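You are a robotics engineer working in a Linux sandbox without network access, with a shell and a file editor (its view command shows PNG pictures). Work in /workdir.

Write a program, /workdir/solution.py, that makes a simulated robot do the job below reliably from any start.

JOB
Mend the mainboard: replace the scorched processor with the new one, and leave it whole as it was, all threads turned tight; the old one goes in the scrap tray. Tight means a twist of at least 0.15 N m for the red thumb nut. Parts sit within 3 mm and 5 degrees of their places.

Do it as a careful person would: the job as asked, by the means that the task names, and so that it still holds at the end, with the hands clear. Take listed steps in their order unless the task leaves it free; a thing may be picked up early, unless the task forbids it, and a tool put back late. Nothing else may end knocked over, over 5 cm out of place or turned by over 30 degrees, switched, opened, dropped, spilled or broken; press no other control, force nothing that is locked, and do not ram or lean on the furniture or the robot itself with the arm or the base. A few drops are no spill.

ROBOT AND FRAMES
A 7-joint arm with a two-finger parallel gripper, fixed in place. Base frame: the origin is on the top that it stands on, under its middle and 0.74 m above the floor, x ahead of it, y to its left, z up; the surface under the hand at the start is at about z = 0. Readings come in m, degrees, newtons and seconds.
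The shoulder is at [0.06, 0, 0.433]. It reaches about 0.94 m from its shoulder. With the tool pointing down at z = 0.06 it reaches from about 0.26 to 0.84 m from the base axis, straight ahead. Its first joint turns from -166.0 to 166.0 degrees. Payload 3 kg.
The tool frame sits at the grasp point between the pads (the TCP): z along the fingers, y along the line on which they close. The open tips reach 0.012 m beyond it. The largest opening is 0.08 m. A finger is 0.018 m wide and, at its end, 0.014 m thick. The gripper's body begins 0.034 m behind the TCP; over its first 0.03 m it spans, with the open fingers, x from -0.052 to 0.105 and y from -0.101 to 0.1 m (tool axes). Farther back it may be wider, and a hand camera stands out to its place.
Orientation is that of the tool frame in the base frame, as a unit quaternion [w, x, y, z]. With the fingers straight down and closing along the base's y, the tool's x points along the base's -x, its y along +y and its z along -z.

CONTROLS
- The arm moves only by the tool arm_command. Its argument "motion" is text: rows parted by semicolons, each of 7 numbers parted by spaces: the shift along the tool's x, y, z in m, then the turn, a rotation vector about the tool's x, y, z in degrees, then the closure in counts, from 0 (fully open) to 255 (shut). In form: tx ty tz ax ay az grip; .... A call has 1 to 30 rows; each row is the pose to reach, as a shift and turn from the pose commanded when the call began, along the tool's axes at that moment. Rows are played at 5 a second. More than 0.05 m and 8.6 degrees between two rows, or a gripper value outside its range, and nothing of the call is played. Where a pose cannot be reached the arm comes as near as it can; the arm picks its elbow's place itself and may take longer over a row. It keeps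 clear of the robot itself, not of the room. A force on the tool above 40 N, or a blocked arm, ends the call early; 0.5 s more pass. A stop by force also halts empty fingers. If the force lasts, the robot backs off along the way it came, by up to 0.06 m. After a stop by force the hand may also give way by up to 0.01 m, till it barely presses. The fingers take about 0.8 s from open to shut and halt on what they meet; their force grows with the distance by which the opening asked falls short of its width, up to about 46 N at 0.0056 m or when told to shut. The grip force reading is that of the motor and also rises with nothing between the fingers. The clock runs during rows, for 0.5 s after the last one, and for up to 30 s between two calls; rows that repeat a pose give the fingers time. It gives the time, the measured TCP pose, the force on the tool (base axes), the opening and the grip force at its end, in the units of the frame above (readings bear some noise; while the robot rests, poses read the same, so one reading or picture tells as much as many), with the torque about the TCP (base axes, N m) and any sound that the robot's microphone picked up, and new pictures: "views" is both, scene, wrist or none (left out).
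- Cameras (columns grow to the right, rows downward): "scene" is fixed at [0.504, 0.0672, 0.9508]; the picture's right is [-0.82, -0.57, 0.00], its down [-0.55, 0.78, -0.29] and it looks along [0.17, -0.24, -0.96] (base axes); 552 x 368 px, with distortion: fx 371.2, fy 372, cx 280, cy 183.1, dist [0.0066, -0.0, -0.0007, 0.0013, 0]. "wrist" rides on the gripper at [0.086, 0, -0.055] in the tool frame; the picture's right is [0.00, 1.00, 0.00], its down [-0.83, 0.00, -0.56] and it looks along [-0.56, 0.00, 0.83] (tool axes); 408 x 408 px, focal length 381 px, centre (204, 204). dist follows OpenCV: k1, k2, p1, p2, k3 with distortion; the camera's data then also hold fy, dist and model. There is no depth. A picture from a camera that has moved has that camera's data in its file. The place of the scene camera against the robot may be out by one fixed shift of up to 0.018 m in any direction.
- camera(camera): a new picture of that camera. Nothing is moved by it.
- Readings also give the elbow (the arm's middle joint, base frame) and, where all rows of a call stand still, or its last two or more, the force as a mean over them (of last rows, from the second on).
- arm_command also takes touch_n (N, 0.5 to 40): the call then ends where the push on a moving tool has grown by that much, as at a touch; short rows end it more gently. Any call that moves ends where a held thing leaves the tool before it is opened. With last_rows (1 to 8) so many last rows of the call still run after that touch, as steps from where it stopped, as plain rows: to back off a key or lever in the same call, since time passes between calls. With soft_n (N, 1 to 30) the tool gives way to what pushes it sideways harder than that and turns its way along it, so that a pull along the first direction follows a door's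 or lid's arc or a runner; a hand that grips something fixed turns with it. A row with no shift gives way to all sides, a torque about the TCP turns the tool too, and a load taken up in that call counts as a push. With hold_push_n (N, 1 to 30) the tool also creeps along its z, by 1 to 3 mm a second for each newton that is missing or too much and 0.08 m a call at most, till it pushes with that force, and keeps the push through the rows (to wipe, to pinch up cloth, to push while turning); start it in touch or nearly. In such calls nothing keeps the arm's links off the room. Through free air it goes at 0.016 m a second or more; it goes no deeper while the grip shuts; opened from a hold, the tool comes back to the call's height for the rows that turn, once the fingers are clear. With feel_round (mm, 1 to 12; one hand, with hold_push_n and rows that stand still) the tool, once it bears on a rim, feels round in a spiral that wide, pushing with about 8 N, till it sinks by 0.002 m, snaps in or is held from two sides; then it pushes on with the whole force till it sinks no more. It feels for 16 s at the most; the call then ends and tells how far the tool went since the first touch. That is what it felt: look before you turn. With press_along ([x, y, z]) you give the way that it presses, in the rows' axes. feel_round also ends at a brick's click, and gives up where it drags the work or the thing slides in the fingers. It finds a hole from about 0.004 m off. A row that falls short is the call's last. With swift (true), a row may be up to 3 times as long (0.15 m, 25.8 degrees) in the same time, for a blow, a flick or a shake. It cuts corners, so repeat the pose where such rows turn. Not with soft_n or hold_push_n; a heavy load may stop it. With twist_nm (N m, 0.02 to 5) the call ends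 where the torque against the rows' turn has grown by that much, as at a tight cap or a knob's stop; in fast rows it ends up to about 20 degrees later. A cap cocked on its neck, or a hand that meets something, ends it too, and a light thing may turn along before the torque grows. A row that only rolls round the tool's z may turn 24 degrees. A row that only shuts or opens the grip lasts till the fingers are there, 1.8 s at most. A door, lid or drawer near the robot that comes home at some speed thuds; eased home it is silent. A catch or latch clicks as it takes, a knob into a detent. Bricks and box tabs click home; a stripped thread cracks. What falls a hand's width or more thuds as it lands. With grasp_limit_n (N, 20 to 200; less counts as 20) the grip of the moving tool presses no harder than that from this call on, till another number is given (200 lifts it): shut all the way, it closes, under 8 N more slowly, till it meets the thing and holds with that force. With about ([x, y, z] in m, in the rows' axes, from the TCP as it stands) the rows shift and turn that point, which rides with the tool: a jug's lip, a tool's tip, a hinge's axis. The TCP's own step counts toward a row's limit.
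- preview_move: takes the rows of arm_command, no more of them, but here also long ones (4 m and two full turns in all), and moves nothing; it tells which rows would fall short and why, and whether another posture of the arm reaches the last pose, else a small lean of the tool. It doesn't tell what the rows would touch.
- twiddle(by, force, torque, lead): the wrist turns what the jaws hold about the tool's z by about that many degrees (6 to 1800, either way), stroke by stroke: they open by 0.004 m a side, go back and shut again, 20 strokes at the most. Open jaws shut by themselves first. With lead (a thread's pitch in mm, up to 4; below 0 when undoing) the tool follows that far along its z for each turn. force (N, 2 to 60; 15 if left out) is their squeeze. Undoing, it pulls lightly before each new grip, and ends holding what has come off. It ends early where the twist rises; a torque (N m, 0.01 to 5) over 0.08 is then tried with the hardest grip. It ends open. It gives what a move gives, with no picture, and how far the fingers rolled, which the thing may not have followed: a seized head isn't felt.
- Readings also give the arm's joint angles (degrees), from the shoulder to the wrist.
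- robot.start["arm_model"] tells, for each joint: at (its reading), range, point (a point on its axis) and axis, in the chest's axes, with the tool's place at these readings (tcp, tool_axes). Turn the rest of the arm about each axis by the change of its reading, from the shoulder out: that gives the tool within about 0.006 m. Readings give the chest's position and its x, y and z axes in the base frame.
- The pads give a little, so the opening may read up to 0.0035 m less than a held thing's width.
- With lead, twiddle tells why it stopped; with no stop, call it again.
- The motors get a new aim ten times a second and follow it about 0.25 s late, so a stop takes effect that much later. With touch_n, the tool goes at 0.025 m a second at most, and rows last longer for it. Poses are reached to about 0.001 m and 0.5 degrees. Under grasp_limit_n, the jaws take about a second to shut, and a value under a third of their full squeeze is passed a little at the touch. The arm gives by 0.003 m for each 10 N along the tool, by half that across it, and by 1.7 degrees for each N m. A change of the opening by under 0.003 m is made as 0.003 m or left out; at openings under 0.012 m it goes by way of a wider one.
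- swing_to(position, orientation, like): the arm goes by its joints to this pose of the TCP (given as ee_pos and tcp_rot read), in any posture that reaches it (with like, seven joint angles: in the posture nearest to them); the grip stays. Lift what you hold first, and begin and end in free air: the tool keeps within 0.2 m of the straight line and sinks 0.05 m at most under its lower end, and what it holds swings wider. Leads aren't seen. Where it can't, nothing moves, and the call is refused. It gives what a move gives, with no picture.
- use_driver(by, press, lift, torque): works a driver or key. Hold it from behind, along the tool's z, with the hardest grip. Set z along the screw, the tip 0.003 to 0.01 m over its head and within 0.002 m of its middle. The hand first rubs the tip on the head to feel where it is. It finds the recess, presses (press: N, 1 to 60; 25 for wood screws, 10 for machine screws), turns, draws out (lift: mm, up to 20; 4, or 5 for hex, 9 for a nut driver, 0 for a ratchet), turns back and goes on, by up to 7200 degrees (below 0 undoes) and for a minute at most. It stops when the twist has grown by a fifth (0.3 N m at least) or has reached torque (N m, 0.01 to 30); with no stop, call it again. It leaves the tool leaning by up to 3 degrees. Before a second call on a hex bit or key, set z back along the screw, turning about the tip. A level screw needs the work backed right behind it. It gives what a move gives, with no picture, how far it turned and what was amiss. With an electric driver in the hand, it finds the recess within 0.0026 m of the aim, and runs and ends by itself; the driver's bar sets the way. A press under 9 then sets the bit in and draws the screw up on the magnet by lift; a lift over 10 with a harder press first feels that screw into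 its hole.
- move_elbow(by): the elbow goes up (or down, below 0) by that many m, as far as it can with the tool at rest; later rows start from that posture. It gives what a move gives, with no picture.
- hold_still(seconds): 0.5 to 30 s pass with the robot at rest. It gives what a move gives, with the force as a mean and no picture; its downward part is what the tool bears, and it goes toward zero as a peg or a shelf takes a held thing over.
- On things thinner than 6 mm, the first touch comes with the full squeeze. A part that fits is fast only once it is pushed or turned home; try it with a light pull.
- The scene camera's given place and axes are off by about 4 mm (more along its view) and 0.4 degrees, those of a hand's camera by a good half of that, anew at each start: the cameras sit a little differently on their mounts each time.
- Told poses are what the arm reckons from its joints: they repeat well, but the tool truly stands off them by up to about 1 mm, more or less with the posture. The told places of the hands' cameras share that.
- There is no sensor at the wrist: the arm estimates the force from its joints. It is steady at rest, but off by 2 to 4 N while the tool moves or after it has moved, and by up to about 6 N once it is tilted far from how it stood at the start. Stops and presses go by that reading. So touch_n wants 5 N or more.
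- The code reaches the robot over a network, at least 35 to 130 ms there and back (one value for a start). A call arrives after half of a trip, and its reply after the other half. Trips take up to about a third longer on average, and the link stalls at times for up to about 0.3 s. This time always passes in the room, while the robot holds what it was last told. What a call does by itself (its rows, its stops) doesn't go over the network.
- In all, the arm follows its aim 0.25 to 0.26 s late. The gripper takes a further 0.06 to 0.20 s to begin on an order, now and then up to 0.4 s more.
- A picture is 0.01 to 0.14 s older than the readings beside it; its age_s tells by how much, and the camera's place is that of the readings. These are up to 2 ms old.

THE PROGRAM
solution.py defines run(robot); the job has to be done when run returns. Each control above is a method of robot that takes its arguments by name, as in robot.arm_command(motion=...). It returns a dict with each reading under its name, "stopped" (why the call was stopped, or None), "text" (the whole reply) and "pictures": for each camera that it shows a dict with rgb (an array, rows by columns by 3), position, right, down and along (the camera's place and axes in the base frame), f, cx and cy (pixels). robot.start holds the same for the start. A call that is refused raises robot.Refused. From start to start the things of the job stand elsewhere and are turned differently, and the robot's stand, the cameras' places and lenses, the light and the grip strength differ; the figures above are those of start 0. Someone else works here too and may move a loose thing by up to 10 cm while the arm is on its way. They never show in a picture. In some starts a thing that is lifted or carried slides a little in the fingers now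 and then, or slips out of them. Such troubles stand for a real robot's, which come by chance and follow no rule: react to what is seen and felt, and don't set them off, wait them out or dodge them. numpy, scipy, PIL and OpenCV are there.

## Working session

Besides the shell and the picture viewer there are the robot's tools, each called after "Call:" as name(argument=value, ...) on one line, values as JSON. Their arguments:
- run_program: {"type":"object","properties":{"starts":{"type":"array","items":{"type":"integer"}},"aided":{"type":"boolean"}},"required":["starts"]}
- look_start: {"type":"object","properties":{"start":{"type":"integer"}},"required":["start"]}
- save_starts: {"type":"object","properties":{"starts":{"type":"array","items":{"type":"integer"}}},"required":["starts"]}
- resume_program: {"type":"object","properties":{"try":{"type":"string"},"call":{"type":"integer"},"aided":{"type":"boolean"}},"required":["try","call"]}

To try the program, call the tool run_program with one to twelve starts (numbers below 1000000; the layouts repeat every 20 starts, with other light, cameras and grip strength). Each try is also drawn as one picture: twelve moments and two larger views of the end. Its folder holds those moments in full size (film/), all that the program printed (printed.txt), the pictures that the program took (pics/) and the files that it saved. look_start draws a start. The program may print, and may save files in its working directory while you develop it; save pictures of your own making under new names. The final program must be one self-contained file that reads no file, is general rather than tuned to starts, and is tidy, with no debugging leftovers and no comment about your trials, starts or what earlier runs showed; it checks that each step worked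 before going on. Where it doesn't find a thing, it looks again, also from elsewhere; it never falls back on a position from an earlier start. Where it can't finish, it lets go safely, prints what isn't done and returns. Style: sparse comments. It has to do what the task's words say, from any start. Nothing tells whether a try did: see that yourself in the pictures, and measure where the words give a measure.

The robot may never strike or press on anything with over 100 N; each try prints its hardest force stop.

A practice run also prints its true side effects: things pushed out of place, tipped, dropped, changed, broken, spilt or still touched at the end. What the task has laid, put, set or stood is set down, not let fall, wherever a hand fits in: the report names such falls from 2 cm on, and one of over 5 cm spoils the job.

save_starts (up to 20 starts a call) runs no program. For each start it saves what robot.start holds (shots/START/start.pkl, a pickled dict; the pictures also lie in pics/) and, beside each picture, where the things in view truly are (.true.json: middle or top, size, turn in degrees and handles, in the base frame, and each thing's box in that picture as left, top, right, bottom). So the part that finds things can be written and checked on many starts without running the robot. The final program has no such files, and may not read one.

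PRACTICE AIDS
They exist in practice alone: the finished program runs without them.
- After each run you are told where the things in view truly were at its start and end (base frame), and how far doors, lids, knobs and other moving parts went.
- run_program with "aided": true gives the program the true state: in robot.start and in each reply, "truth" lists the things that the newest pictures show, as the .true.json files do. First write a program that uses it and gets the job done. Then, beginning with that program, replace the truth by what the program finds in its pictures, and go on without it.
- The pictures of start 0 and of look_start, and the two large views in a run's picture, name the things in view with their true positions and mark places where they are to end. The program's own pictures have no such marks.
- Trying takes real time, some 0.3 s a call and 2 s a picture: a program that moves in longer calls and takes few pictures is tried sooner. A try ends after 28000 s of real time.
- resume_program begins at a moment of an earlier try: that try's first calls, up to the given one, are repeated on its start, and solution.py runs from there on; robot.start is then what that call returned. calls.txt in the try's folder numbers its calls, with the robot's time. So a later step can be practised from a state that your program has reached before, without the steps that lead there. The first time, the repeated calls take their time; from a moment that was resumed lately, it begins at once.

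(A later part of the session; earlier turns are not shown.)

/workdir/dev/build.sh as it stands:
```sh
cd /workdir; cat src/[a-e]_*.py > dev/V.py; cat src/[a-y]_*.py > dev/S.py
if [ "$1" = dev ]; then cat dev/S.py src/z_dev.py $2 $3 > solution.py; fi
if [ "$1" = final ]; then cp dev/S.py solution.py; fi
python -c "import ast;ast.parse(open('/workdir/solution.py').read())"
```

```bash
cd /workdir && sh dev/build.sh final && wc solution.py && awk 'length>120' solution.py && diff dev/final_032.py solution.py; python -c "import ast;ast.parse(open('solution.py').read())"
```

```text
 1612  8665 73919 solution.py
671c671
<             hazard = cv2.dilate(self.hazard, np.uint8(body))
---
>             hazard = cv2.dilate(np.maximum(self.hazard, 2 * self.hazard - 25), np.uint8(body))
1194c1194
<         self.spots, self.tight_heights, self.to_turn, self.failed_grips = {}, {}, {}, []
---
>         self.spots, self.tight_heights, self.to_turn, self.blamed_grips = {}, {}, {}, {}
1218a1219
>             distrust = sum(blame * likeness(tool, failed) for failed, blame in self.blamed_grips.items())
1220c1221
<                     + self.ground.danger(points) + sum(150 * likeness(tool, failed) for failed in self.failed_grips))
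---
>                     + self.ground.danger(points) + distrust)
1254a1256
>         """A grip that fails is shunned next time, though a level part that slips gets a second try."""
1266,1268c1268,1272
<         self.failed_grips.append(part.pose @ way.tool)
<         part.astray = not part.mounted
<         self.close_on(part, part.pose @ way.tool, way.hold)
---
>         grip = part.pose @ way.tool
>         self.blamed_grips[grip], part.astray = 150, not part.mounted
>         self.close_on(part, grip, way.hold)
>         if part.pose.tilt < 5:
>             self.blamed_grips[grip] = 25
1270c1274
<         self.failed_grips.clear()
---
>         self.blamed_grips.clear()
```

Call:
run_program(starts=[324,325,326,327,328,329,330,331,332,333,334,335])

```text
start 324: the program ran to its end; ended at 1277 s after 373 calls; force stops 0; side effects: none; picture: runs/034_start324/film.png
truly, at the start (base frame, m): processor middle [0.675, -0.085, 0.018], turned 180.0 degrees; finned cooler middle [0.58, -0.253, 0.04], turned -180.0 degrees; red thumb nut middle [0.63, -0.253, 0.051], turned -180.0 degrees; red thumb nut middle [0.53, -0.253, 0.051], turned -180.0 degrees; scrap tray top [0.51, -0.09, 0.004], turned 78.0 degrees; dimmer cover middle [0.247, -0.345, 0.041], turned 180.0 degrees; orange relay middle [0.185, -0.227, 0.014], turned 180.0 degrees; triac module middle [0.185, -0.175, 0.017], turned 180.0 degrees; ring choke middle [0.25, -0.175, 0.007], turned -180.0 degrees; cartridge fuse middle [0.32, -0.163, 0.011], turned -180.0 degrees; cross screwdriver middle [0.015, -0.4, 0.015], turned -180.0 degrees; leaflet middle [0.015, -0.539, 0.133], turned 180.0 degrees; screw rack middle [0.015, -0.347, 0.006], turned 180.0 degrees; fuse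 rest middle [0.32, -0.14, 0.005], turned 180.0 degrees; triac module middle [0.185, -0.115, 0.017], turned 180.0 degrees; ring choke middle [0.25, -0.115, 0.007], turned -180.0 degrees
truly, at the end (base frame, m): finned cooler middle [0.581, -0.255, 0.04], turned 179.0 degrees; red thumb nut middle [0.63, -0.256, 0.051], turned -8.0 degrees; red thumb nut middle [0.53, -0.254, 0.05], turned -39.0 degrees; scorched processor middle [0.511, -0.09, 0.007], turned -102.0 degrees; scrap tray top [0.511, -0.09, 0.004], turned 78.0 degrees; mainboard middle [0.581, -0.247, 0.02], turned 179.0 degrees; scrap tray middle [0.511, -0.09, 0.011], turned 78.0 degrees; chip stand middle [0.675, -0.085, 0.008], turned 180.0 degrees; orange fuse carton middle [0.785, -0.25, 0.009], turned -90.0 degrees; leaflet middle [0.61, -0.539, 0.133], turned 180.0 degrees; white triac carton middle [0.785, -0.12, 0.009], turned -90.0 degrees; cartridge fuse middle [0.32, -0.163, 0.011], turned -180.0 degrees; fuse rest middle [0.32, -0.14, 0.005], turned 180.0 degrees; cartridge fuse middle [0.32, -0.119, 0.011], turned -180.0 degrees; blue mailer right inner wall middle [0.879, -0.159, 0.002], turned to 0.0 degrees (shut 90.0, open 0.0); dimmer cover middle [0.247, -0.345, 0.041], turned 180.0 degrees
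truly, parts that move: blue mailer right inner wall turns from 90 (shut) to 0 (open) degrees: 0 at the start, 0 to 0 on the way, 0 at the end; blue mailer right wall top turns from 90 (shut) to 0 (open) degrees: 0 at the start, 0 to 0 on the way, 0 at the end; blue mailer right back ear turns from 90 (shut) to 0 (open) degrees: 0 at the start, 0 to 0 on the way, 0 at the end; blue mailer right outer wall turns from 90 (shut) to 0 (open) degrees: -0 at the start, -0 to -0 on the way, -0 at the end; blue mailer right lid wing turns from 90 (shut) to 0 (open) degrees: 0 at the start, 0 to 0 on the way, 0 at the end; blue mailer right front ear turns from 90 (shut) to 0 (open) degrees: -0 at the start, -0 to -0 on the way, -0 at the end
Done: find the mainboard
Done: take off the first nut
Done: take off the second nut
Done: lift off the cooler
Done: put the scorched processor in the scrap tray
Done: seat the new processor
Mishap: the cooler needs a new grip
Done: put the cooler back
Done: screw on the first nut
Done: screw on the second nut
Done: tighten both nuts
Done: look the work over

start 325: the program ran to its end; ended at 1268 s after 358 calls; force stops 0; side effects: none; picture: runs/034_start325/film.png
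truly, at the start (base frame, m): processor middle [0.725, -0.085, 0.018], turned 180.0 degrees; finned cooler middle [0.63, -0.253, 0.04], turned -180.0 degrees; red thumb nut middle [0.68, -0.253, 0.051], turned -180.0 degrees; red thumb nut middle [0.58, -0.253, 0.051], turned -180.0 degrees; scrap tray top [0.578, -0.079, 0.004], turned -179.0 degrees; dimmer cover middle [0.297, -0.345, 0.041], turned 180.0 degrees; cartridge fuse middle [0.37, -0.163, 0.011], turned -180.0 degrees; orange relay middle [0.235, -0.227, 0.014], turned 180.0 degrees; ring choke middle [0.3, -0.175, 0.007], turned -180.0 degrees; triac module middle [0.235, -0.175, 0.017], turned 180.0 degrees; fuse rest middle [0.37, -0.14, 0.005], turned 180.0 degrees; cartridge fuse middle [0.37, -0.119, 0.011], turned -180.0 degrees; ring choke middle [0.3, -0.115, 0.007], turned -180.0 degrees; triac module middle [0.235, -0.115, 0.017], turned 180.0 degrees; mainboard middle [0.63, -0.245, 0.02], turned -180.0 degrees; cross screwdriver middle [0.065, -0.4, 0.015], turned -180.0 degrees
truly, at the end (base frame, m): finned cooler middle [0.628, -0.254, 0.04], turned 179.0 degrees; red thumb nut middle [0.678, -0.254, 0.051], turned -21.0 degrees; red thumb nut middle [0.578, -0.252, 0.05], turned 18.0 degrees; scorched processor middle [0.578, -0.078, 0.007], turned 1.0 degrees; scrap tray top [0.578, -0.079, 0.004], turned -179.0 degrees; mainboard middle [0.629, -0.245, 0.02], turned 179.0 degrees; scrap tray middle [0.578, -0.079, 0.011], turned -179.0 degrees; chip stand middle [0.725, -0.085, 0.008], turned -180.0 degrees; orange fuse carton middle [0.835, -0.25, 0.009], turned -90.0 degrees; leaflet middle [0.66, -0.539, 0.133], turned 180.0 degrees; white triac carton middle [0.835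, -0.12, 0.009], turned -90.0 degrees; cartridge fuse middle [0.37, -0.163, 0.011], turned -180.0 degrees; fuse rest middle [0.37, -0.14, 0.005], turned 180.0 degrees; cartridge fuse middle [0.37, -0.119, 0.011], turned -180.0 degrees; blue mailer right inner wall middle [0.929, -0.159, 0.002], turned to 0.0 degrees (shut 90.0, open 0.0); dimmer cover middle [0.297, -0.345, 0.041], turned 180.0 degrees
truly, parts that move: blue mailer right inner wall turns from 90 (shut) to 0 (open) degrees: 0 at the start, 0 to 0 on the way, 0 at the end; blue mailer right wall top turns from 90 (shut) to 0 (open) degrees: 0 at the start, 0 to 0 on the way, 0 at the end; blue mailer right back ear turns from 90 (shut) to 0 (open) degrees: 0 at the start, 0 to 0 on the way, 0 at the end; blue mailer right outer wall turns from 90 (shut) to 0 (open) degrees: -0 at the start, -0 to -0 on the way, -0 at the end; blue mailer right lid wing turns from 90 (shut) to 0 (open) degrees: 0 at the start, 0 to 0 on the way, 0 at the end; blue mailer right front ear turns from 90 (shut) to 0 (open) degrees: -0 at the start, -0 to -0 on the way, -0 at the end
Done: find the mainboard
Mishap: the part slipped out of the fingers
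Done: take off the first nut
Done: take off the second nut
Done: lift off the cooler
Done: put the scorched processor in the scrap tray
Done: seat the new processor
Done: put the cooler back
Done: screw on the first nut
Done: screw on the second nut
Done: tighten both nuts
Done: look the work over

start 326: the program ran to its end; ended at 1284 s after 404 calls; force stops 0; side effects: none; picture: runs/034_start326/film.png
truly, at the start (base frame, m): processor middle [0.625, -0.085, 0.018], turned 180.0 degrees; finned cooler middle [0.53, -0.253, 0.04], turned -180.0 degrees; red thumb nut middle [0.58, -0.253, 0.051], turned -180.0 degrees; red thumb nut middle [0.48, -0.253, 0.051], turned -180.0 degrees; scrap tray top [0.518, -0.076, 0.004], turned -14.0 degrees; leaflet middle [0.56, -0.539, 0.133], turned 180.0 degrees; mainboard middle [0.53, -0.245, 0.02], turned -180.0 degrees; dimmer cover middle [0.197, -0.345, 0.041], turned 180.0 degrees; cartridge fuse middle [0.27, -0.163, 0.011], turned -180.0 degrees; fuse rest middle [0.27, -0.14, 0.005], turned 180.0 degrees; cartridge fuse middle [0.27, -0.119, 0.011], turned -180.0 degrees; ring choke middle [0.2, -0.175, 0.007], turned -180.0 degrees; scrap tray middle [0.518, -0.076, 0.011], turned -14.0 degrees; orange relay middle [0.135, -0.227, 0.014], turned 180.0 degrees; ring choke middle [0.2, -0.115, 0.007], turned -180.0 degrees; triac module middle [0.135, -0.175, 0.017], turned 180.0 degrees
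truly, at the end (base frame, m): finned cooler middle [0.529, -0.256, 0.04], turned 179.0 degrees; red thumb nut middle [0.58, -0.258, 0.051], turned -28.0 degrees; red thumb nut middle [0.48, -0.256, 0.05], turned -47.0 degrees; scorched processor middle [0.518, -0.076, 0.007], turned -14.0 degrees; scrap tray top [0.519, -0.076, 0.004], turned -14.0 degrees; mainboard middle [0.53, -0.249, 0.02], turned 179.0 degrees; scrap tray middle [0.519, -0.076, 0.011], turned -14.0 degrees; chip stand middle [0.625, -0.085, 0.008], turned 180.0 degrees; orange fuse carton middle [0.735, -0.25, 0.009], turned -90.0 degrees; leaflet middle [0.56, -0.539, 0.133], turned 180.0 degrees; white triac carton middle [0.735, -0.12, 0.009], turned -90.0 degrees; fuse rest middle [0.27, -0.14, 0.005], turned 180.0 degrees; cartridge fuse middle [0.27, -0.119, 0.011], turned -180.0 degrees; blue mailer right inner wall middle [0.829, -0.159, 0.002], turned to 0.0 degrees (shut 90.0, open 0.0); dimmer cover middle [0.197, -0.345, 0.041], turned 180.0 degrees; blue mailer right wall top middle [0.862, -0.159, 0.002], turned to 0.0 degrees (shut 90.0, open 0.0)
truly, parts that move: blue mailer right inner wall turns from 90 (shut) to 0 (open) degrees: 0 at the start, 0 to 0 on the way, 0 at the end; blue mailer right wall top turns from 90 (shut) to 0 (open) degrees: 0 at the start, 0 to 0 on the way, 0 at the end; blue mailer right back ear turns from 90 (shut) to 0 (open) degrees: 0 at the start, 0 to 0 on the way, 0 at the end; blue mailer right outer wall turns from 90 (shut) to 0 (open) degrees: -0 at the start, -0 to -0 on the way, -0 at the end; blue mailer right lid wing turns from 90 (shut) to 0 (open) degrees: 0 at the start, 0 to 0 on the way, 0 at the end; blue mailer right front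 ear turns from 90 (shut) to 0 (open) degrees: -0 at the start, -0 to -0 on the way, -0 at the end
Done: find the mainboard
Done: take off the first nut
Done: take off the second nut
Done: lift off the cooler
Done: put the scorched processor in the scrap tray
Mishap: the new processor needs a new grip
Done: seat the new processor
Done: put the cooler back
Done: screw on the first nut
Done: screw on the second nut
Done: tighten both nuts
Done: look the work over

start 327: the program ran to its end; ended at 1208 s after 336 calls; force stops 0; side effects: none; picture: runs/034_start327/film.png
truly, at the start (base frame, m): processor middle [0.675, -0.085, 0.018], turned 180.0 degrees; finned cooler middle [0.58, -0.253, 0.04], turned -180.0 degrees; red thumb nut middle [0.63, -0.253, 0.051], turned -180.0 degrees; red thumb nut middle [0.53, -0.253, 0.051], turned -180.0 degrees; scrap tray top [0.566, -0.08, 0.004], turned -173.0 degrees; scrap tray middle [0.566, -0.08, 0.011], turned -173.0 degrees
truly, at the end (base frame, m): finned cooler middle [0.58, -0.251, 0.04], turned 179.0 degrees; red thumb nut middle [0.629, -0.252, 0.051], turned -9.0 degrees; red thumb nut middle [0.529, -0.25, 0.05], turned -39.0 degrees; scorched processor middle [0.566, -0.081, 0.007], turned -173.0 degrees; scrap tray top [0.567, -0.081, 0.004], turned -173.0 degrees; mainboard middle [0.579, -0.243, 0.02], turned 179.0 degrees; scrap tray middle [0.567, -0.081, 0.011], turned -173.0 degrees; chip stand middle [0.675, -0.085, 0.008], turned -180.0 degrees; orange fuse carton middle [0.785, -0.25, 0.009], turned -90.0 degrees; leaflet middle [0.61, -0.539, 0.133], turned 180.0 degrees; white triac carton middle [0.785, -0.12, 0.009], turned -90.0 degrees; cartridge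 fuse middle [0.32, -0.163, 0.011], turned -180.0 degrees; fuse rest middle [0.32, -0.14, 0.005], turned 180.0 degrees; cartridge fuse middle [0.32, -0.119, 0.011], turned -180.0 degrees; blue mailer right inner wall middle [0.879, -0.159, 0.002], turned to 0.0 degrees (shut 90.0, open 0.0); ring choke middle [0.25, -0.175, 0.007], turned -180.0 degrees
truly, parts that move: blue mailer right inner wall turns from 90 (shut) to 0 (open) degrees: 0 at the start, 0 to 0 on the way, 0 at the end; blue mailer right wall top turns from 90 (shut) to 0 (open) degrees: 0 at the start, 0 to 0 on the way, 0 at the end; blue mailer right back ear turns from 90 (shut) to 0 (open) degrees: 0 at the start, 0 to 0 on the way, 0 at the end; blue mailer right outer wall turns from 90 (shut) to 0 (open) degrees: -0 at the start, -0 to -0 on the way, -0 at the end; blue mailer right lid wing turns from 90 (shut) to 0 (open) degrees: 0 at the start, 0 to 0 on the way, 0 at the end; blue mailer right front ear turns from 90 (shut) to 0 (open) degrees: -0 at the start, -0 to -0 on the way, -0 at the end
Done: find the mainboard
Done: take off the first nut
Done: take off the second nut
Done: lift off the cooler
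Done: put the scorched processor in the scrap tray
Done: seat the new processor
Done: put the cooler back
Done: screw on the first nut
Done: screw on the second nut
Done: tighten both nuts
Done: look the work over

start 328: the program ran to its end; ended at 1188 s after 339 calls; force stops 0; side effects: none; picture: runs/034_start328/film.png
truly, at the start (base frame, m): processor middle [0.625, -0.135, 0.018], turned 180.0 degrees; finned cooler middle [0.53, -0.303, 0.04], turned -180.0 degrees; red thumb nut middle [0.58, -0.303, 0.051], turned -180.0 degrees; red thumb nut middle [0.48, -0.303, 0.051], turned -180.0 degrees; scrap tray top [0.44, -0.144, 0.004], turned 2.0 degrees; scrap tray middle [0.44, -0.144, 0.011], turned 2.0 degrees; chip stand middle [0.625, -0.135, 0.008], turned 180.0 degrees; cartridge fuse middle [0.27, -0.169, 0.011], turned -180.0 degrees
truly, at the end (base frame, m): finned cooler middle [0.529, -0.304, 0.04], turned 179.0 degrees; red thumb nut middle [0.578, -0.304, 0.051], turned -42.0 degrees; red thumb nut middle [0.478, -0.302, 0.05], turned -54.0 degrees; scorched processor middle [0.439, -0.145, 0.007], turned -178.0 degrees; scrap tray top [0.439, -0.144, 0.004], turned 2.0 degrees; mainboard middle [0.528, -0.295, 0.02], turned 179.0 degrees; scrap tray middle [0.439, -0.144, 0.011], turned 2.0 degrees; chip stand middle [0.625, -0.135, 0.008], turned -180.0 degrees; orange fuse carton middle [0.735, -0.3, 0.009], turned -90.0 degrees; leaflet middle [0.558, -0.591, 0.133], turned -180.0 degrees; white triac carton middle [0.735, -0.17, 0.009], turned -90.0 degrees; fuse rest middle [0.27, -0.19, 0.005], turned 180.0 degrees; cartridge fuse middle [0.27, -0.169, 0.011], turned -180.0 degrees; blue mailer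 right inner wall middle [0.829, -0.209, 0.002], turned to 0.0 degrees (shut 90.0, open 0.0); dimmer cover middle [0.197, -0.395, 0.041], turned 180.0 degrees; blue mailer right wall top middle [0.862, -0.209, 0.002], turned to 0.0 degrees (shut 90.0, open 0.0)
truly, parts that move: blue mailer right inner wall turns from 90 (shut) to 0 (open) degrees: 0 at the start, 0 to 0 on the way, 0 at the end; blue mailer right wall top turns from 90 (shut) to 0 (open) degrees: 0 at the start, 0 to 0 on the way, 0 at the end; blue mailer right back ear turns from 90 (shut) to 0 (open) degrees: 0 at the start, 0 to 0 on the way, 0 at the end; blue mailer right outer wall turns from 90 (shut) to 0 (open) degrees: -0 at the start, -0 to -0 on the way, -0 at the end; blue mailer right lid wing turns from 90 (shut) to 0 (open) degrees: 0 at the start, 0 to 0 on the way, 0 at the end; blue mailer right front ear turns from 90 (shut) to 0 (open) degrees: -0 at the start, -0 to -0 on the way, -0 at the end
Done: find the mainboard
Done: take off the first nut
Done: take off the second nut
Done: lift off the cooler
Done: put the scorched processor in the scrap tray
Done: seat the new processor
Done: put the cooler back
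Done: screw on the first nut
Done: screw on the second nut
Done: tighten both nuts
Done: look the work over

start 329: the program ran to its end; ended at 1258 s after 373 calls; force stops 0; side effects: none; picture: runs/034_start329/film.png
truly, at the start (base frame, m): processor middle [0.725, -0.085, 0.018], turned 180.0 degrees; finned cooler middle [0.63, -0.253, 0.04], turned -180.0 degrees; red thumb nut middle [0.68, -0.253, 0.051], turned -180.0 degrees; red thumb nut middle [0.58, -0.253, 0.051], turned -180.0 degrees; scrap tray top [0.567, -0.075, 0.004], turned -126.0 degrees; scrap tray middle [0.567, -0.075, 0.011], turned -126.0 degrees; fuse rest middle [0.37, -0.14, 0.005], turned 180.0 degrees; cartridge fuse middle [0.37, -0.163, 0.011], turned -180.0 degrees; chip stand middle [0.725, -0.085, 0.008], turned 180.0 degrees
truly, at the end (base frame, m): finned cooler middle [0.626, -0.247, 0.04], turned 175.0 degrees; red thumb nut middle [0.677, -0.252, 0.051], turned -20.0 degrees; red thumb nut middle [0.577, -0.243, 0.05], turned -53.0 degrees; scorched processor middle [0.568, -0.075, 0.007], turned -126.0 degrees; scrap tray top [0.567, -0.076, 0.004], turned -126.0 degrees; mainboard middle [0.627, -0.24, 0.02], turned 175.0 degrees; scrap tray middle [0.567, -0.076, 0.011], turned -126.0 degrees; chip stand middle [0.725, -0.085, 0.008], turned 180.0 degrees; leaflet middle [0.66, -0.539, 0.133], turned 180.0 degrees; white triac carton middle [0.835, -0.12, 0.009], turned -90.0 degrees; blue mailer right inner wall middle [0.929, -0.159, 0.002], turned to 0.0 degrees (shut 90.0, open 0.0); dimmer cover middle [0.297, -0.345, 0.041], turned 180.0 degrees; blue mailer right wall top middle [0.962, -0.159, 0.002], turned to 0.0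 degrees (shut 90.0, open 0.0)
truly, parts that move: blue mailer right inner wall turns from 90 (shut) to 0 (open) degrees: 0 at the start, 0 to 0 on the way, 0 at the end; blue mailer right wall top turns from 90 (shut) to 0 (open) degrees: 0 at the start, 0 to 0 on the way, 0 at the end; blue mailer right lid wing turns from 90 (shut) to 0 (open) degrees: 0 at the start, 0 to 0 on the way, 0 at the end; blue mailer right back ear turns from 90 (shut) to 0 (open) degrees: 0 at the start, 0 to 0 on the way, 0 at the end; blue mailer right outer wall turns from 90 (shut) to 0 (open) degrees: -0 at the start, -0 to -0 on the way, -0 at the end; blue mailer right front ear turns from 90 (shut) to 0 (open) degrees: -0 at the start, -0 to -0 on the way, -0 at the end
Done: find the mainboard
Done: take off the first nut
Done: take off the second nut
Done: lift off the cooler
Done: put the scorched processor in the scrap tray
Done: seat the new processor
Done: put the cooler back
Done: screw on the first nut
Done: screw on the second nut
Done: tighten both nuts
Done: look the work over

start 330: the program ran to its end; ended at 1200 s after 323 calls; force stops 0; side effects: none; picture: runs/034_start330/film.png
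truly, at the start (base frame, m): processor middle [0.575, -0.085, 0.018], turned 180.0 degrees; finned cooler middle [0.48, -0.253, 0.04], turned -180.0 degrees; red thumb nut middle [0.53, -0.253, 0.051], turned -180.0 degrees; red thumb nut middle [0.43, -0.253, 0.051], turned -180.0 degrees; scrap tray top [0.416, -0.091, 0.004], turned -125.0 degrees; scrap tray middle [0.416, -0.091, 0.011], turned -125.0 degrees; chip stand middle [0.575, -0.085, 0.008], turned 180.0 degrees; white triac carton middle [0.685, -0.12, 0.009], turned -90.0 degrees; cartridge fuse middle [0.22, -0.119, 0.011], turned -180.0 degrees; fuse rest middle [0.22, -0.14, 0.005], turned 180.0 degrees
truly, at the end (base frame, m): finned cooler middle [0.479, -0.253, 0.04], turned 179.0 degrees; red thumb nut middle [0.529, -0.254, 0.051], turned 8.0 degrees; red thumb nut middle [0.429, -0.252, 0.05], turned -35.0 degrees; scorched processor middle [0.416, -0.091, 0.007], turned -125.0 degrees; scrap tray top [0.416, -0.091, 0.004], turned -125.0 degrees; mainboard middle [0.479, -0.245, 0.02], turned 179.0 degrees; scrap tray middle [0.416, -0.091, 0.011], turned -125.0 degrees; chip stand middle [0.575, -0.085, 0.008], turned 180.0 degrees; orange fuse carton middle [0.685, -0.25, 0.009], turned -90.0 degrees; leaflet middle [0.51, -0.539, 0.133], turned 180.0 degrees; white triac carton middle [0.685, -0.12, 0.009], turned -90.0 degrees; fuse rest middle [0.22, -0.14, 0.005], turned 180.0 degrees; cartridge fuse middle [0.22, -0.119, 0.011], turned -180.0 degrees; blue mailer right inner wall middle [0.779, -0.159, 0.002], turned to 0.0 degrees (shut 90.0, open 0.0); dimmer cover middle [0.147, -0.345, 0.041], turned 180.0 degrees; blue mailer right wall top middle [0.812, -0.159, 0.002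], turned to 0.0 degrees (shut 90.0, open 0.0)
truly, parts that move: blue mailer right inner wall turns from 90 (shut) to 0 (open) degrees: 0 at the start, 0 to 0 on the way, 0 at the end; blue mailer right wall top turns from 90 (shut) to 0 (open) degrees: 0 at the start, 0 to 0 on the way, 0 at the end; blue mailer right outer wall turns from 90 (shut) to 0 (open) degrees: -0 at the start, -0 to -0 on the way, -0 at the end; blue mailer right back ear turns from 90 (shut) to 0 (open) degrees: 0 at the start, 0 to 0 on the way, 0 at the end; blue mailer right front ear turns from 90 (shut) to 0 (open) degrees: -0 at the start, -0 to -0 on the way, -0 at the end; blue mailer right lid wing turns from 90 (shut) to 0 (open) degrees: 0 at the start, 0 to 0 on the way, 0 at the end
Done: find the mainboard
Done: take off the first nut
Done: take off the second nut
Done: lift off the cooler
Done: put the scorched processor in the scrap tray
Done: seat the new processor
Done: put the cooler back
Done: screw on the first nut
Done: screw on the second nut
Done: tighten both nuts
Done: look the work over

start 331: the program ran to its end; ended at 1262 s after 366 calls; force stops 0; side effects: none; picture: runs/034_start331/film.png
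truly, at the start (base frame, m): processor middle [0.725, -0.185, 0.018], turned 180.0 degrees; finned cooler middle [0.63, -0.353, 0.04], turned -180.0 degrees; red thumb nut middle [0.68, -0.353, 0.051], turned -180.0 degrees; red thumb nut middle [0.58, -0.353, 0.051], turned -180.0 degrees; scrap tray top [0.523, -0.178, 0.004], turned 167.0 degrees; cartridge fuse middle [0.37, -0.263, 0.011], turned -180.0 degrees; cartridge fuse middle [0.37, -0.219, 0.011], turned -180.0 degrees; fuse rest middle [0.37, -0.24, 0.005], turned 180.0 degrees; ring choke middle [0.3, -0.275, 0.007], turned -180.0 degrees; ring choke middle [0.3, -0.215, 0.007], turned -180.0 degrees; triac module middle [0.235, -0.275, 0.017], turned 180.0 degrees; dimmer cover middle [0.297, -0.445, 0.041], turned 180.0 degrees; orange relay middle [0.235, -0.327, 0.014], turned 180.0 degrees; triac module middle [0.235, -0.215, 0.017], turned 180.0 degrees; scrap tray middle [0.523, -0.178, 0.011], turned 167.0 degrees; mainboard middle [0.63, -0.345, 0.02], turned -180.0 degrees
truly, at the end (base frame, m): finned cooler middle [0.626, -0.35, 0.04], turned 178.0 degrees; red thumb nut middle [0.677, -0.351, 0.051], turned 156.0 degrees; red thumb nut middle [0.577, -0.347, 0.05], turned -77.0 degrees; scorched processor middle [0.523, -0.177, 0.007], turned -13.0 degrees; scrap tray top [0.522, -0.178, 0.004], turned 167.0 degrees; mainboard middle [0.627, -0.341, 0.02], turned 178.0 degrees; chip stand middle [0.725, -0.185, 0.008], turned 180.0 degrees; scrap tray middle [0.522, -0.178, 0.011], turned 167.0 degrees; orange fuse carton middle [0.835, -0.35, 0.009], turned -90.0 degrees; leaflet middle [0.66, -0.639, 0.133], turned 180.0 degrees; white triac carton middle [0.835, -0.22,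 0.009], turned -90.0 degrees; cartridge fuse middle [0.37, -0.263, 0.011], turned -180.0 degrees; fuse rest middle [0.37, -0.24, 0.005], turned 180.0 degrees; cartridge fuse middle [0.37, -0.219, 0.011], turned -180.0 degrees; blue mailer right inner wall middle [0.929, -0.259, 0.002], turned to 0.0 degrees (shut 90.0, open 0.0); dimmer cover middle [0.297, -0.445, 0.041], turned 180.0 degrees
truly, parts that move: blue mailer right inner wall turns from 90 (shut) to 0 (open) degrees: 0 at the start, 0 to 0 on the way, 0 at the end; blue mailer right wall top turns from 90 (shut) to 0 (open) degrees: 0 at the start, 0 to 0 on the way, 0 at the end; blue mailer right back ear turns from 90 (shut) to 0 (open) degrees: 0 at the start, 0 to 0 on the way, 0 at the end; blue mailer right outer wall turns from 90 (shut) to 0 (open) degrees: -0 at the start, -0 to -0 on the way, -0 at the end; blue mailer right front ear turns from 90 (shut) to 0 (open) degrees: -0 at the start, -0 to -0 on the way, -0 at the end; blue mailer right lid wing turns from 90 (shut) to 0 (open) degrees: 0 at the start, 0 to 0 on the way, 0 at the end
Done: find the mainboard
Done: take off the first nut
Done: take off the second nut
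Done: lift off the cooler
Done: put the scorched processor in the scrap tray
Done: seat the new processor
Done: put the cooler back
Done: screw on the first nut
Done: screw on the second nut
Done: tighten both nuts
Done: look the work over

start 332: the program ran to its end; ended at 1313 s after 381 calls; force stops 0; side effects: none; picture: runs/034_start332/film.png
truly, at the start (base frame, m): processor middle [0.675, -0.135, 0.018], turned 180.0 degrees; finned cooler middle [0.58, -0.303, 0.04], turned -180.0 degrees; red thumb nut middle [0.63, -0.303, 0.051], turned -180.0 degrees; red thumb nut middle [0.53, -0.303, 0.051], turned -180.0 degrees; scrap tray top [0.545, -0.142, 0.004], turned -165.0 degrees; scrap tray middle [0.545, -0.142, 0.011], turned -165.0 degrees; chip stand middle [0.675, -0.135, 0.008], turned 180.0 degrees; fuse rest middle [0.32, -0.19, 0.005], turned 180.0 degrees; cartridge fuse middle [0.32, -0.213, 0.011], turned -180.0 degrees; mainboard middle [0.58, -0.295, 0.02], turned -180.0 degrees; ring choke middle [0.25, -0.225, 0.007], turned -180.0 degrees; white triac carton middle [0.785, -0.17, 0.009], turned -90.0 degrees
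truly, at the end (base frame, m): finned cooler middle [0.58, -0.307, 0.04], turned 178.0 degrees; red thumb nut middle [0.63, -0.309, 0.051], turned 11.0 degrees; red thumb nut middle [0.53, -0.304, 0.05], turned -55.0 degrees; scorched processor middle [0.545, -0.142, 0.007], turned -165.0 degrees; scrap tray top [0.544, -0.141, 0.004], turned -165.0 degrees; mainboard middle [0.581, -0.298, 0.02], turned 177.0 degrees; scrap tray middle [0.544, -0.141, 0.011], turned -165.0 degrees; chip stand middle [0.675, -0.135, 0.008], turned 180.0 degrees; orange fuse carton middle [0.785, -0.3, 0.009], turned -90.0 degrees; leaflet middle [0.61, -0.589, 0.133], turned 180.0 degrees; white triac carton middle [0.785, -0.17, 0.009], turned -90.0 degrees; cartridge fuse middle [0.32, -0.213, 0.011], turned -180.0 degrees; fuse rest middle [0.32, -0.19, 0.005], turned 180.0 degrees; cartridge fuse middle [0.32, -0.169, 0.011], turned -180.0 degrees; blue mailer right inner wall middle [0.879, -0.209, 0.002], turned to 0.0 degrees (shut 90.0, open 0.0); dimmer cover middle [0.247, -0.395, 0.041], turned 180.0 degrees
truly, parts that move: blue mailer right inner wall turns from 90 (shut) to 0 (open) degrees: 0 at the start, 0 to 0 on the way, 0 at the end; blue mailer right wall top turns from 90 (shut) to 0 (open) degrees: 0 at the start, 0 to 0 on the way, 0 at the end; blue mailer right back ear turns from 90 (shut) to 0 (open) degrees: 0 at the start, 0 to 0 on the way, 0 at the end; blue mailer right lid wing turns from 90 (shut) to 0 (open) degrees: 0 at the start, 0 to 0 on the way, 0 at the end; blue mailer right outer wall turns from 90 (shut) to 0 (open) degrees: -0 at the start, -0 to -0 on the way, -0 at the end; blue mailer right front ear turns from 90 (shut) to 0 (open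) degrees: -0 at the start, -0 to -0 on the way, -0 at the end
Done: find the mainboard
Done: take off the first nut
Done: take off the second nut
Done: lift off the cooler
Done: put the scorched processor in the scrap tray
Done: seat the new processor
Done: put the cooler back
Done: screw on the first nut
Done: screw on the second nut
Done: tighten both nuts
Done: look the work over

start 333: the program ran to its end; ended at 1231 s after 352 calls; force stops 0; side effects: none; picture: runs/034_start333/film.png
truly, at the start (base frame, m): processor middle [0.725, -0.085, 0.018], turned 180.0 degrees; finned cooler middle [0.63, -0.253, 0.04], turned -180.0 degrees; red thumb nut middle [0.68, -0.253, 0.051], turned -180.0 degrees; red thumb nut middle [0.58, -0.253, 0.051], turned -180.0 degrees; scrap tray top [0.617, -0.084, 0.004], turned 53.0 degrees; scrap tray middle [0.617, -0.084, 0.011], turned 53.0 degrees; chip stand middle [0.725, -0.085, 0.008], turned 180.0 degrees
truly, at the end (base frame, m): finned cooler middle [0.63, -0.256, 0.04], turned 179.0 degrees; red thumb nut middle [0.679, -0.257, 0.051], turned -6.0 degrees; red thumb nut middle [0.579, -0.255, 0.05], turned -165.0 degrees; scorched processor middle [0.619, -0.086, 0.007], turned -126.0 degrees; scrap tray top [0.618, -0.086, 0.004], turned 53.0 degrees; mainboard middle [0.63, -0.248, 0.02], turned 179.0 degrees; scrap tray middle [0.618, -0.086, 0.011], turned 53.0 degrees; chip stand middle [0.725, -0.085, 0.008], turned -180.0 degrees; orange fuse carton middle [0.835, -0.25, 0.009], turned -90.0 degrees; leaflet middle [0.66, -0.539, 0.133], turned 180.0 degrees; white triac carton middle [0.835, -0.12, 0.009], turned -90.0 degrees; cartridge fuse middle [0.37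, -0.163, 0.011], turned -180.0 degrees; fuse rest middle [0.37, -0.14, 0.005], turned 180.0 degrees; cartridge fuse middle [0.37, -0.119, 0.011], turned -180.0 degrees; blue mailer right inner wall middle [0.929, -0.159, 0.002], turned to 0.0 degrees (shut 90.0, open 0.0); dimmer cover middle [0.297, -0.345, 0.041], turned 180.0 degrees
truly, parts that move: blue mailer right inner wall turns from 90 (shut) to 0 (open) degrees: 0 at the start, 0 to 0 on the way, 0 at the end; blue mailer right wall top turns from 90 (shut) to 0 (open) degrees: 0 at the start, 0 to 0 on the way, 0 at the end; blue mailer right back ear turns from 90 (shut) to 0 (open) degrees: 0 at the start, 0 to 0 on the way, 0 at the end; blue mailer right outer wall turns from 90 (shut) to 0 (open) degrees: -0 at the start, -0 to -0 on the way, -0 at the end; blue mailer right lid wing turns from 90 (shut) to 0 (open) degrees: 0 at the start, 0 to 0 on the way, 0 at the end; blue mailer right front ear turns from 90 (shut) to 0 (open) degrees: -0 at the start, -0 to -0 on the way, -0 at the end
Done: find the mainboard
Mishap: the part slipped out of the fingers
Done: take off the first nut
Done: take off the second nut
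Done: lift off the cooler
Done: put the scorched processor in the scrap tray
Done: seat the new processor
Done: put the cooler back
Done: screw on the first nut
Done: screw on the second nut
Done: tighten both nuts
Done: look the work over

start 334: the program ran to its end; ended at 1488 s after 453 calls; force stops 0; side effects: none; picture: runs/034_start334/film.png
truly, at the start (base frame, m): processor middle [0.625, -0.085, 0.018], turned 180.0 degrees; finned cooler middle [0.53, -0.253, 0.04], turned -180.0 degrees; red thumb nut middle [0.58, -0.253, 0.051], turned -180.0 degrees; red thumb nut middle [0.48, -0.253, 0.051], turned -180.0 degrees; scrap tray top [0.371, -0.26, 0.004], turned -21.0 degrees; chip stand middle [0.625, -0.085, 0.008], turned 180.0 degrees; white triac carton middle [0.735, -0.12, 0.009], turned -90.0 degrees; cartridge fuse middle [0.27, -0.119, 0.011], turned -180.0 degrees
truly, at the end (base frame, m): finned cooler middle [0.53, -0.255, 0.04], turned 177.0 degrees; red thumb nut middle [0.58, -0.257, 0.051], turned -2.0 degrees; red thumb nut middle [0.48, -0.252, 0.05], turned 61.0 degrees; scorched processor middle [0.367, -0.256, 0.007], turned -22.0 degrees; scrap tray top [0.372, -0.26, 0.004], turned -21.0 degrees; mainboard middle [0.53, -0.247, 0.02], turned 177.0 degrees; scrap tray middle [0.372, -0.26, 0.011], turned -21.0 degrees; chip stand middle [0.625, -0.085, 0.008], turned 180.0 degrees; orange fuse carton middle [0.735, -0.25, 0.009], turned -90.0 degrees; leaflet middle [0.56, -0.539, 0.133], turned 180.0 degrees; white triac carton middle [0.735, -0.12, 0.009], turned -90.0 degrees; cartridge fuse middle [0.27, -0.163, 0.011], turned -180.0 degrees; fuse rest middle [0.27, -0.14, 0.005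], turned 180.0 degrees; cartridge fuse middle [0.27, -0.119, 0.011], turned -180.0 degrees; blue mailer right inner wall middle [0.829, -0.159, 0.002], turned to 0.0 degrees (shut 90.0, open 0.0); ring choke middle [0.2, -0.175, 0.007], turned -180.0 degrees
truly, parts that move: blue mailer right inner wall turns from 90 (shut) to 0 (open) degrees: 0 at the start, 0 to 0 on the way, 0 at the end; blue mailer right wall top turns from 90 (shut) to 0 (open) degrees: 0 at the start, 0 to 0 on the way, 0 at the end; blue mailer right back ear turns from 90 (shut) to 0 (open) degrees: 0 at the start, 0 to 0 on the way, 0 at the end; blue mailer right outer wall turns from 90 (shut) to 0 (open) degrees: -0 at the start, -0 to -0 on the way, -0 at the end; blue mailer right lid wing turns from 90 (shut) to 0 (open) degrees: 0 at the start, 0 to 0 on the way, 0 at the end; blue mailer right front ear turns from 90 (shut) to 0 (open) degrees: -0 at the start, -0 to -0 on the way, -0 at the end
Done: find the mainboard
Done: take off the first nut
Done: take off the second nut
Done: lift off the cooler
Mishap: the part slipped out of the fingers
Done: put the scorched processor in the scrap tray
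Mishap: the part slipped out of the fingers
Mishap: the part slipped out of the fingers
Done: seat the new processor
Done: put the cooler back
Mishap: the fingers did not get the first nut
Mishap: the part slipped out of the fingers
Done: screw on the first nut
Done: screw on the second nut
Done: tighten both nuts
Done: look the work over

start 335: the program ran to its end; ended at 1279 s after 378 calls; force stops 0; side effects: none; picture: runs/034_start335/film.png
truly, at the start (base frame, m): processor middle [0.725, -0.085, 0.018], turned 180.0 degrees; finned cooler middle [0.63, -0.253, 0.04], turned -180.0 degrees; red thumb nut middle [0.68, -0.253, 0.051], turned -180.0 degrees; red thumb nut middle [0.58, -0.253, 0.051], turned -180.0 degrees; scrap tray top [0.621, -0.087, 0.004], turned -174.0 degrees; scrap tray middle [0.621, -0.087, 0.011], turned -174.0 degrees; chip stand middle [0.725, -0.085, 0.008], turned 180.0 degrees; cartridge fuse middle [0.37, -0.119, 0.011], turned -180.0 degrees; fuse rest middle [0.37, -0.14, 0.005], turned 180.0 degrees; cartridge fuse middle [0.37, -0.163, 0.011], turned -180.0 degrees; mainboard middle [0.63, -0.245, 0.02], turned -180.0 degrees; ring choke middle [0.3, -0.115, 0.007], turned -180.0 degrees; white triac carton middle [0.835, -0.12, 0.009], turned -90.0 degrees; ring choke middle [0.3, -0.175, 0.007], turned -180.0 degrees; triac module middle [0.235, -0.115, 0.017], turned 180.0 degrees; triac module middle [0.235, -0.175, 0.017], turned 180.0 degrees
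truly, at the end (base frame, m): finned cooler middle [0.628, -0.251, 0.04], turned 180.0 degrees; red thumb nut middle [0.678, -0.251, 0.051], turned 164.0 degrees; red thumb nut middle [0.578, -0.25, 0.05], turned -58.0 degrees; scorched processor middle [0.622, -0.087, 0.007], turned -174.0 degrees; scrap tray top [0.623, -0.087, 0.004], turned -174.0 degrees; mainboard middle [0.628, -0.243, 0.02], turned 179.0 degrees; scrap tray middle [0.623, -0.087, 0.011], turned -174.0 degrees; chip stand middle [0.725, -0.085, 0.008], turned -180.0 degrees; orange fuse carton middle [0.835, -0.25, 0.009], turned -90.0 degrees; leaflet middle [0.66, -0.539, 0.133], turned 180.0 degrees; white triac carton middle [0.835, -0.12, 0.009], turned -90.0 degrees; cartridge fuse middle [0.37, -0.163, 0.011], turned -180.0 degrees; fuse rest middle [0.37, -0.14, 0.005], turned 180.0 degrees; cartridge fuse middle [0.37, -0.119, 0.011], turned -180.0 degrees; blue mailer right inner wall middle [0.929, -0.159, 0.002], turned to 0.0 degrees (shut 90.0, open 0.0); dimmer cover middle [0.297, -0.345, 0.041], turned 180.0 degrees
truly, parts that move: blue mailer right inner wall turns from 90 (shut) to 0 (open) degrees: 0 at the start, 0 to 0 on the way, 0 at the end; blue mailer right lid wing turns from 90 (shut) to 0 (open) degrees: 0 at the start, 0 to 0 on the way, 0 at the end; blue mailer right wall top turns from 90 (shut) to 0 (open) degrees: 0 at the start, 0 to 0 on the way, 0 at the end; blue mailer right back ear turns from 90 (shut) to 0 (open) degrees: 0 at the start, 0 to 0 on the way, 0 at the end; blue mailer right outer wall turns from 90 (shut) to 0 (open) degrees: -0 at the start, -0 to -0 on the way, -0 at the end; blue mailer right front ear turns from 90 (shut) to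 0 (open) degrees: -0 at the start, -0 to -0 on the way, -0 at the end
Done: find the mainboard
Done: take off the first nut
Done: take off the second nut
Done: lift off the cooler
Done: put the scorched processor in the scrap tray
Done: seat the new processor
Done: put the cooler back
Done: screw on the first nut
Done: screw on the second nut
Done: tighten both nuts
Done: look the work over
```

```bash
cd /workdir && cp solution.py dev/final_034.py && cp -r src src_v10; for d in runs/034_*; do echo "$d: $(grep -c Done: $d/printed.txt) done; $(grep -v Done: $d/printed.txt | tr '\n' ';')"; done; ls runs/034_start329; ls runs/034_start329/pics | grep png | tr '\n' ' '; cat dev/mont.py
```

```text
runs/034_start324: 11 done; Mishap: the cooler needs a new grip;
runs/034_start325: 11 done; Mishap: the part slipped out of the fingers;
runs/034_start326: 11 done; Mishap: the new processor needs a new grip;
runs/034_start327: 11 done; 
runs/034_start328: 11 done; 
runs/034_start329: 11 done; 
runs/034_start330: 11 done; 
runs/034_start331: 11 done; 
runs/034_start332: 11 done; 
runs/034_start333: 11 done; Mishap: the part slipped out of the fingers;
runs/034_start334: 11 done; Mishap: the part slipped out of the fingers;Mishap: the part slipped out of the fingers;Mishap: the part slipped out of the fingers;Mishap: the fingers did not get the first nut;Mishap: the part slipped out of the fingers;
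runs/034_start335: 11 done; 
calls.txt
film
film.png
pics
printed.txt
solution.py
000_scene.png 000_wrist.png 002_scene.png 005_wrist.png 009_wrist.png 012_wrist.png 014_wrist.png 017_wrist.png 021_wrist.png 025_wrist.png 036_wrist.png 046_wrist.png 063_wrist.png 071_wrist.png 073_wrist.png 082_wrist.png 091_wrist.png 108_wrist.png 116_wrist.png 119_wrist.png 126_wrist.png 134_wrist.png 136_wrist.png 140_wrist.png 144_wrist.png 152_wrist.png 154_wrist.png 163_wrist.png 165_wrist.png 168_wrist.png 173_wrist.png 180_wrist.png 189_wrist.png 195_wrist.png 203_wrist.png 208_wrist.png 215_wrist.png 222_wrist.png 225_wrist.png 233_wrist.png 240_wrist.png 249_wrist.png 258_wrist.png 260_wrist.png 267_wrist.png 274_wrist.png 284_wrist.png 292_wrist.png 299_wrist.png 301_wrist.png 328_wrist.png 350_wrist.png 381_wrist.png 395_wrist.png 397_wrist.png 400_wrist.png 402_wrist.png 406_wrist.png import sys,glob
from PIL import Image,ImageDraw
out,cols,scale=sys.argv[1],int(sys.argv[2]),float(sys.argv[3]); fs=sys.argv[4:]
ims=[Image.open(f).convert('RGB') for f in fs]
ims=[i.resize((int(i.width*scale),int(i.height*scale)),Image.BICUBIC) for i in ims]
w=max(i.width for i in ims);h=max(i.height for i in ims)
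W=Image.new('RGB',(w*cols,h*((len(ims)+cols-1)//cols)))
for k,(i,f) in enumerate(zip(ims,fs)):
    ImageDraw.Draw(i).text((3,3),f.split('/')[-1][:-4],fill=(255,0,255)); W.paste(i,(w*(k%cols),h*(k//cols)))
W.save(out)
```

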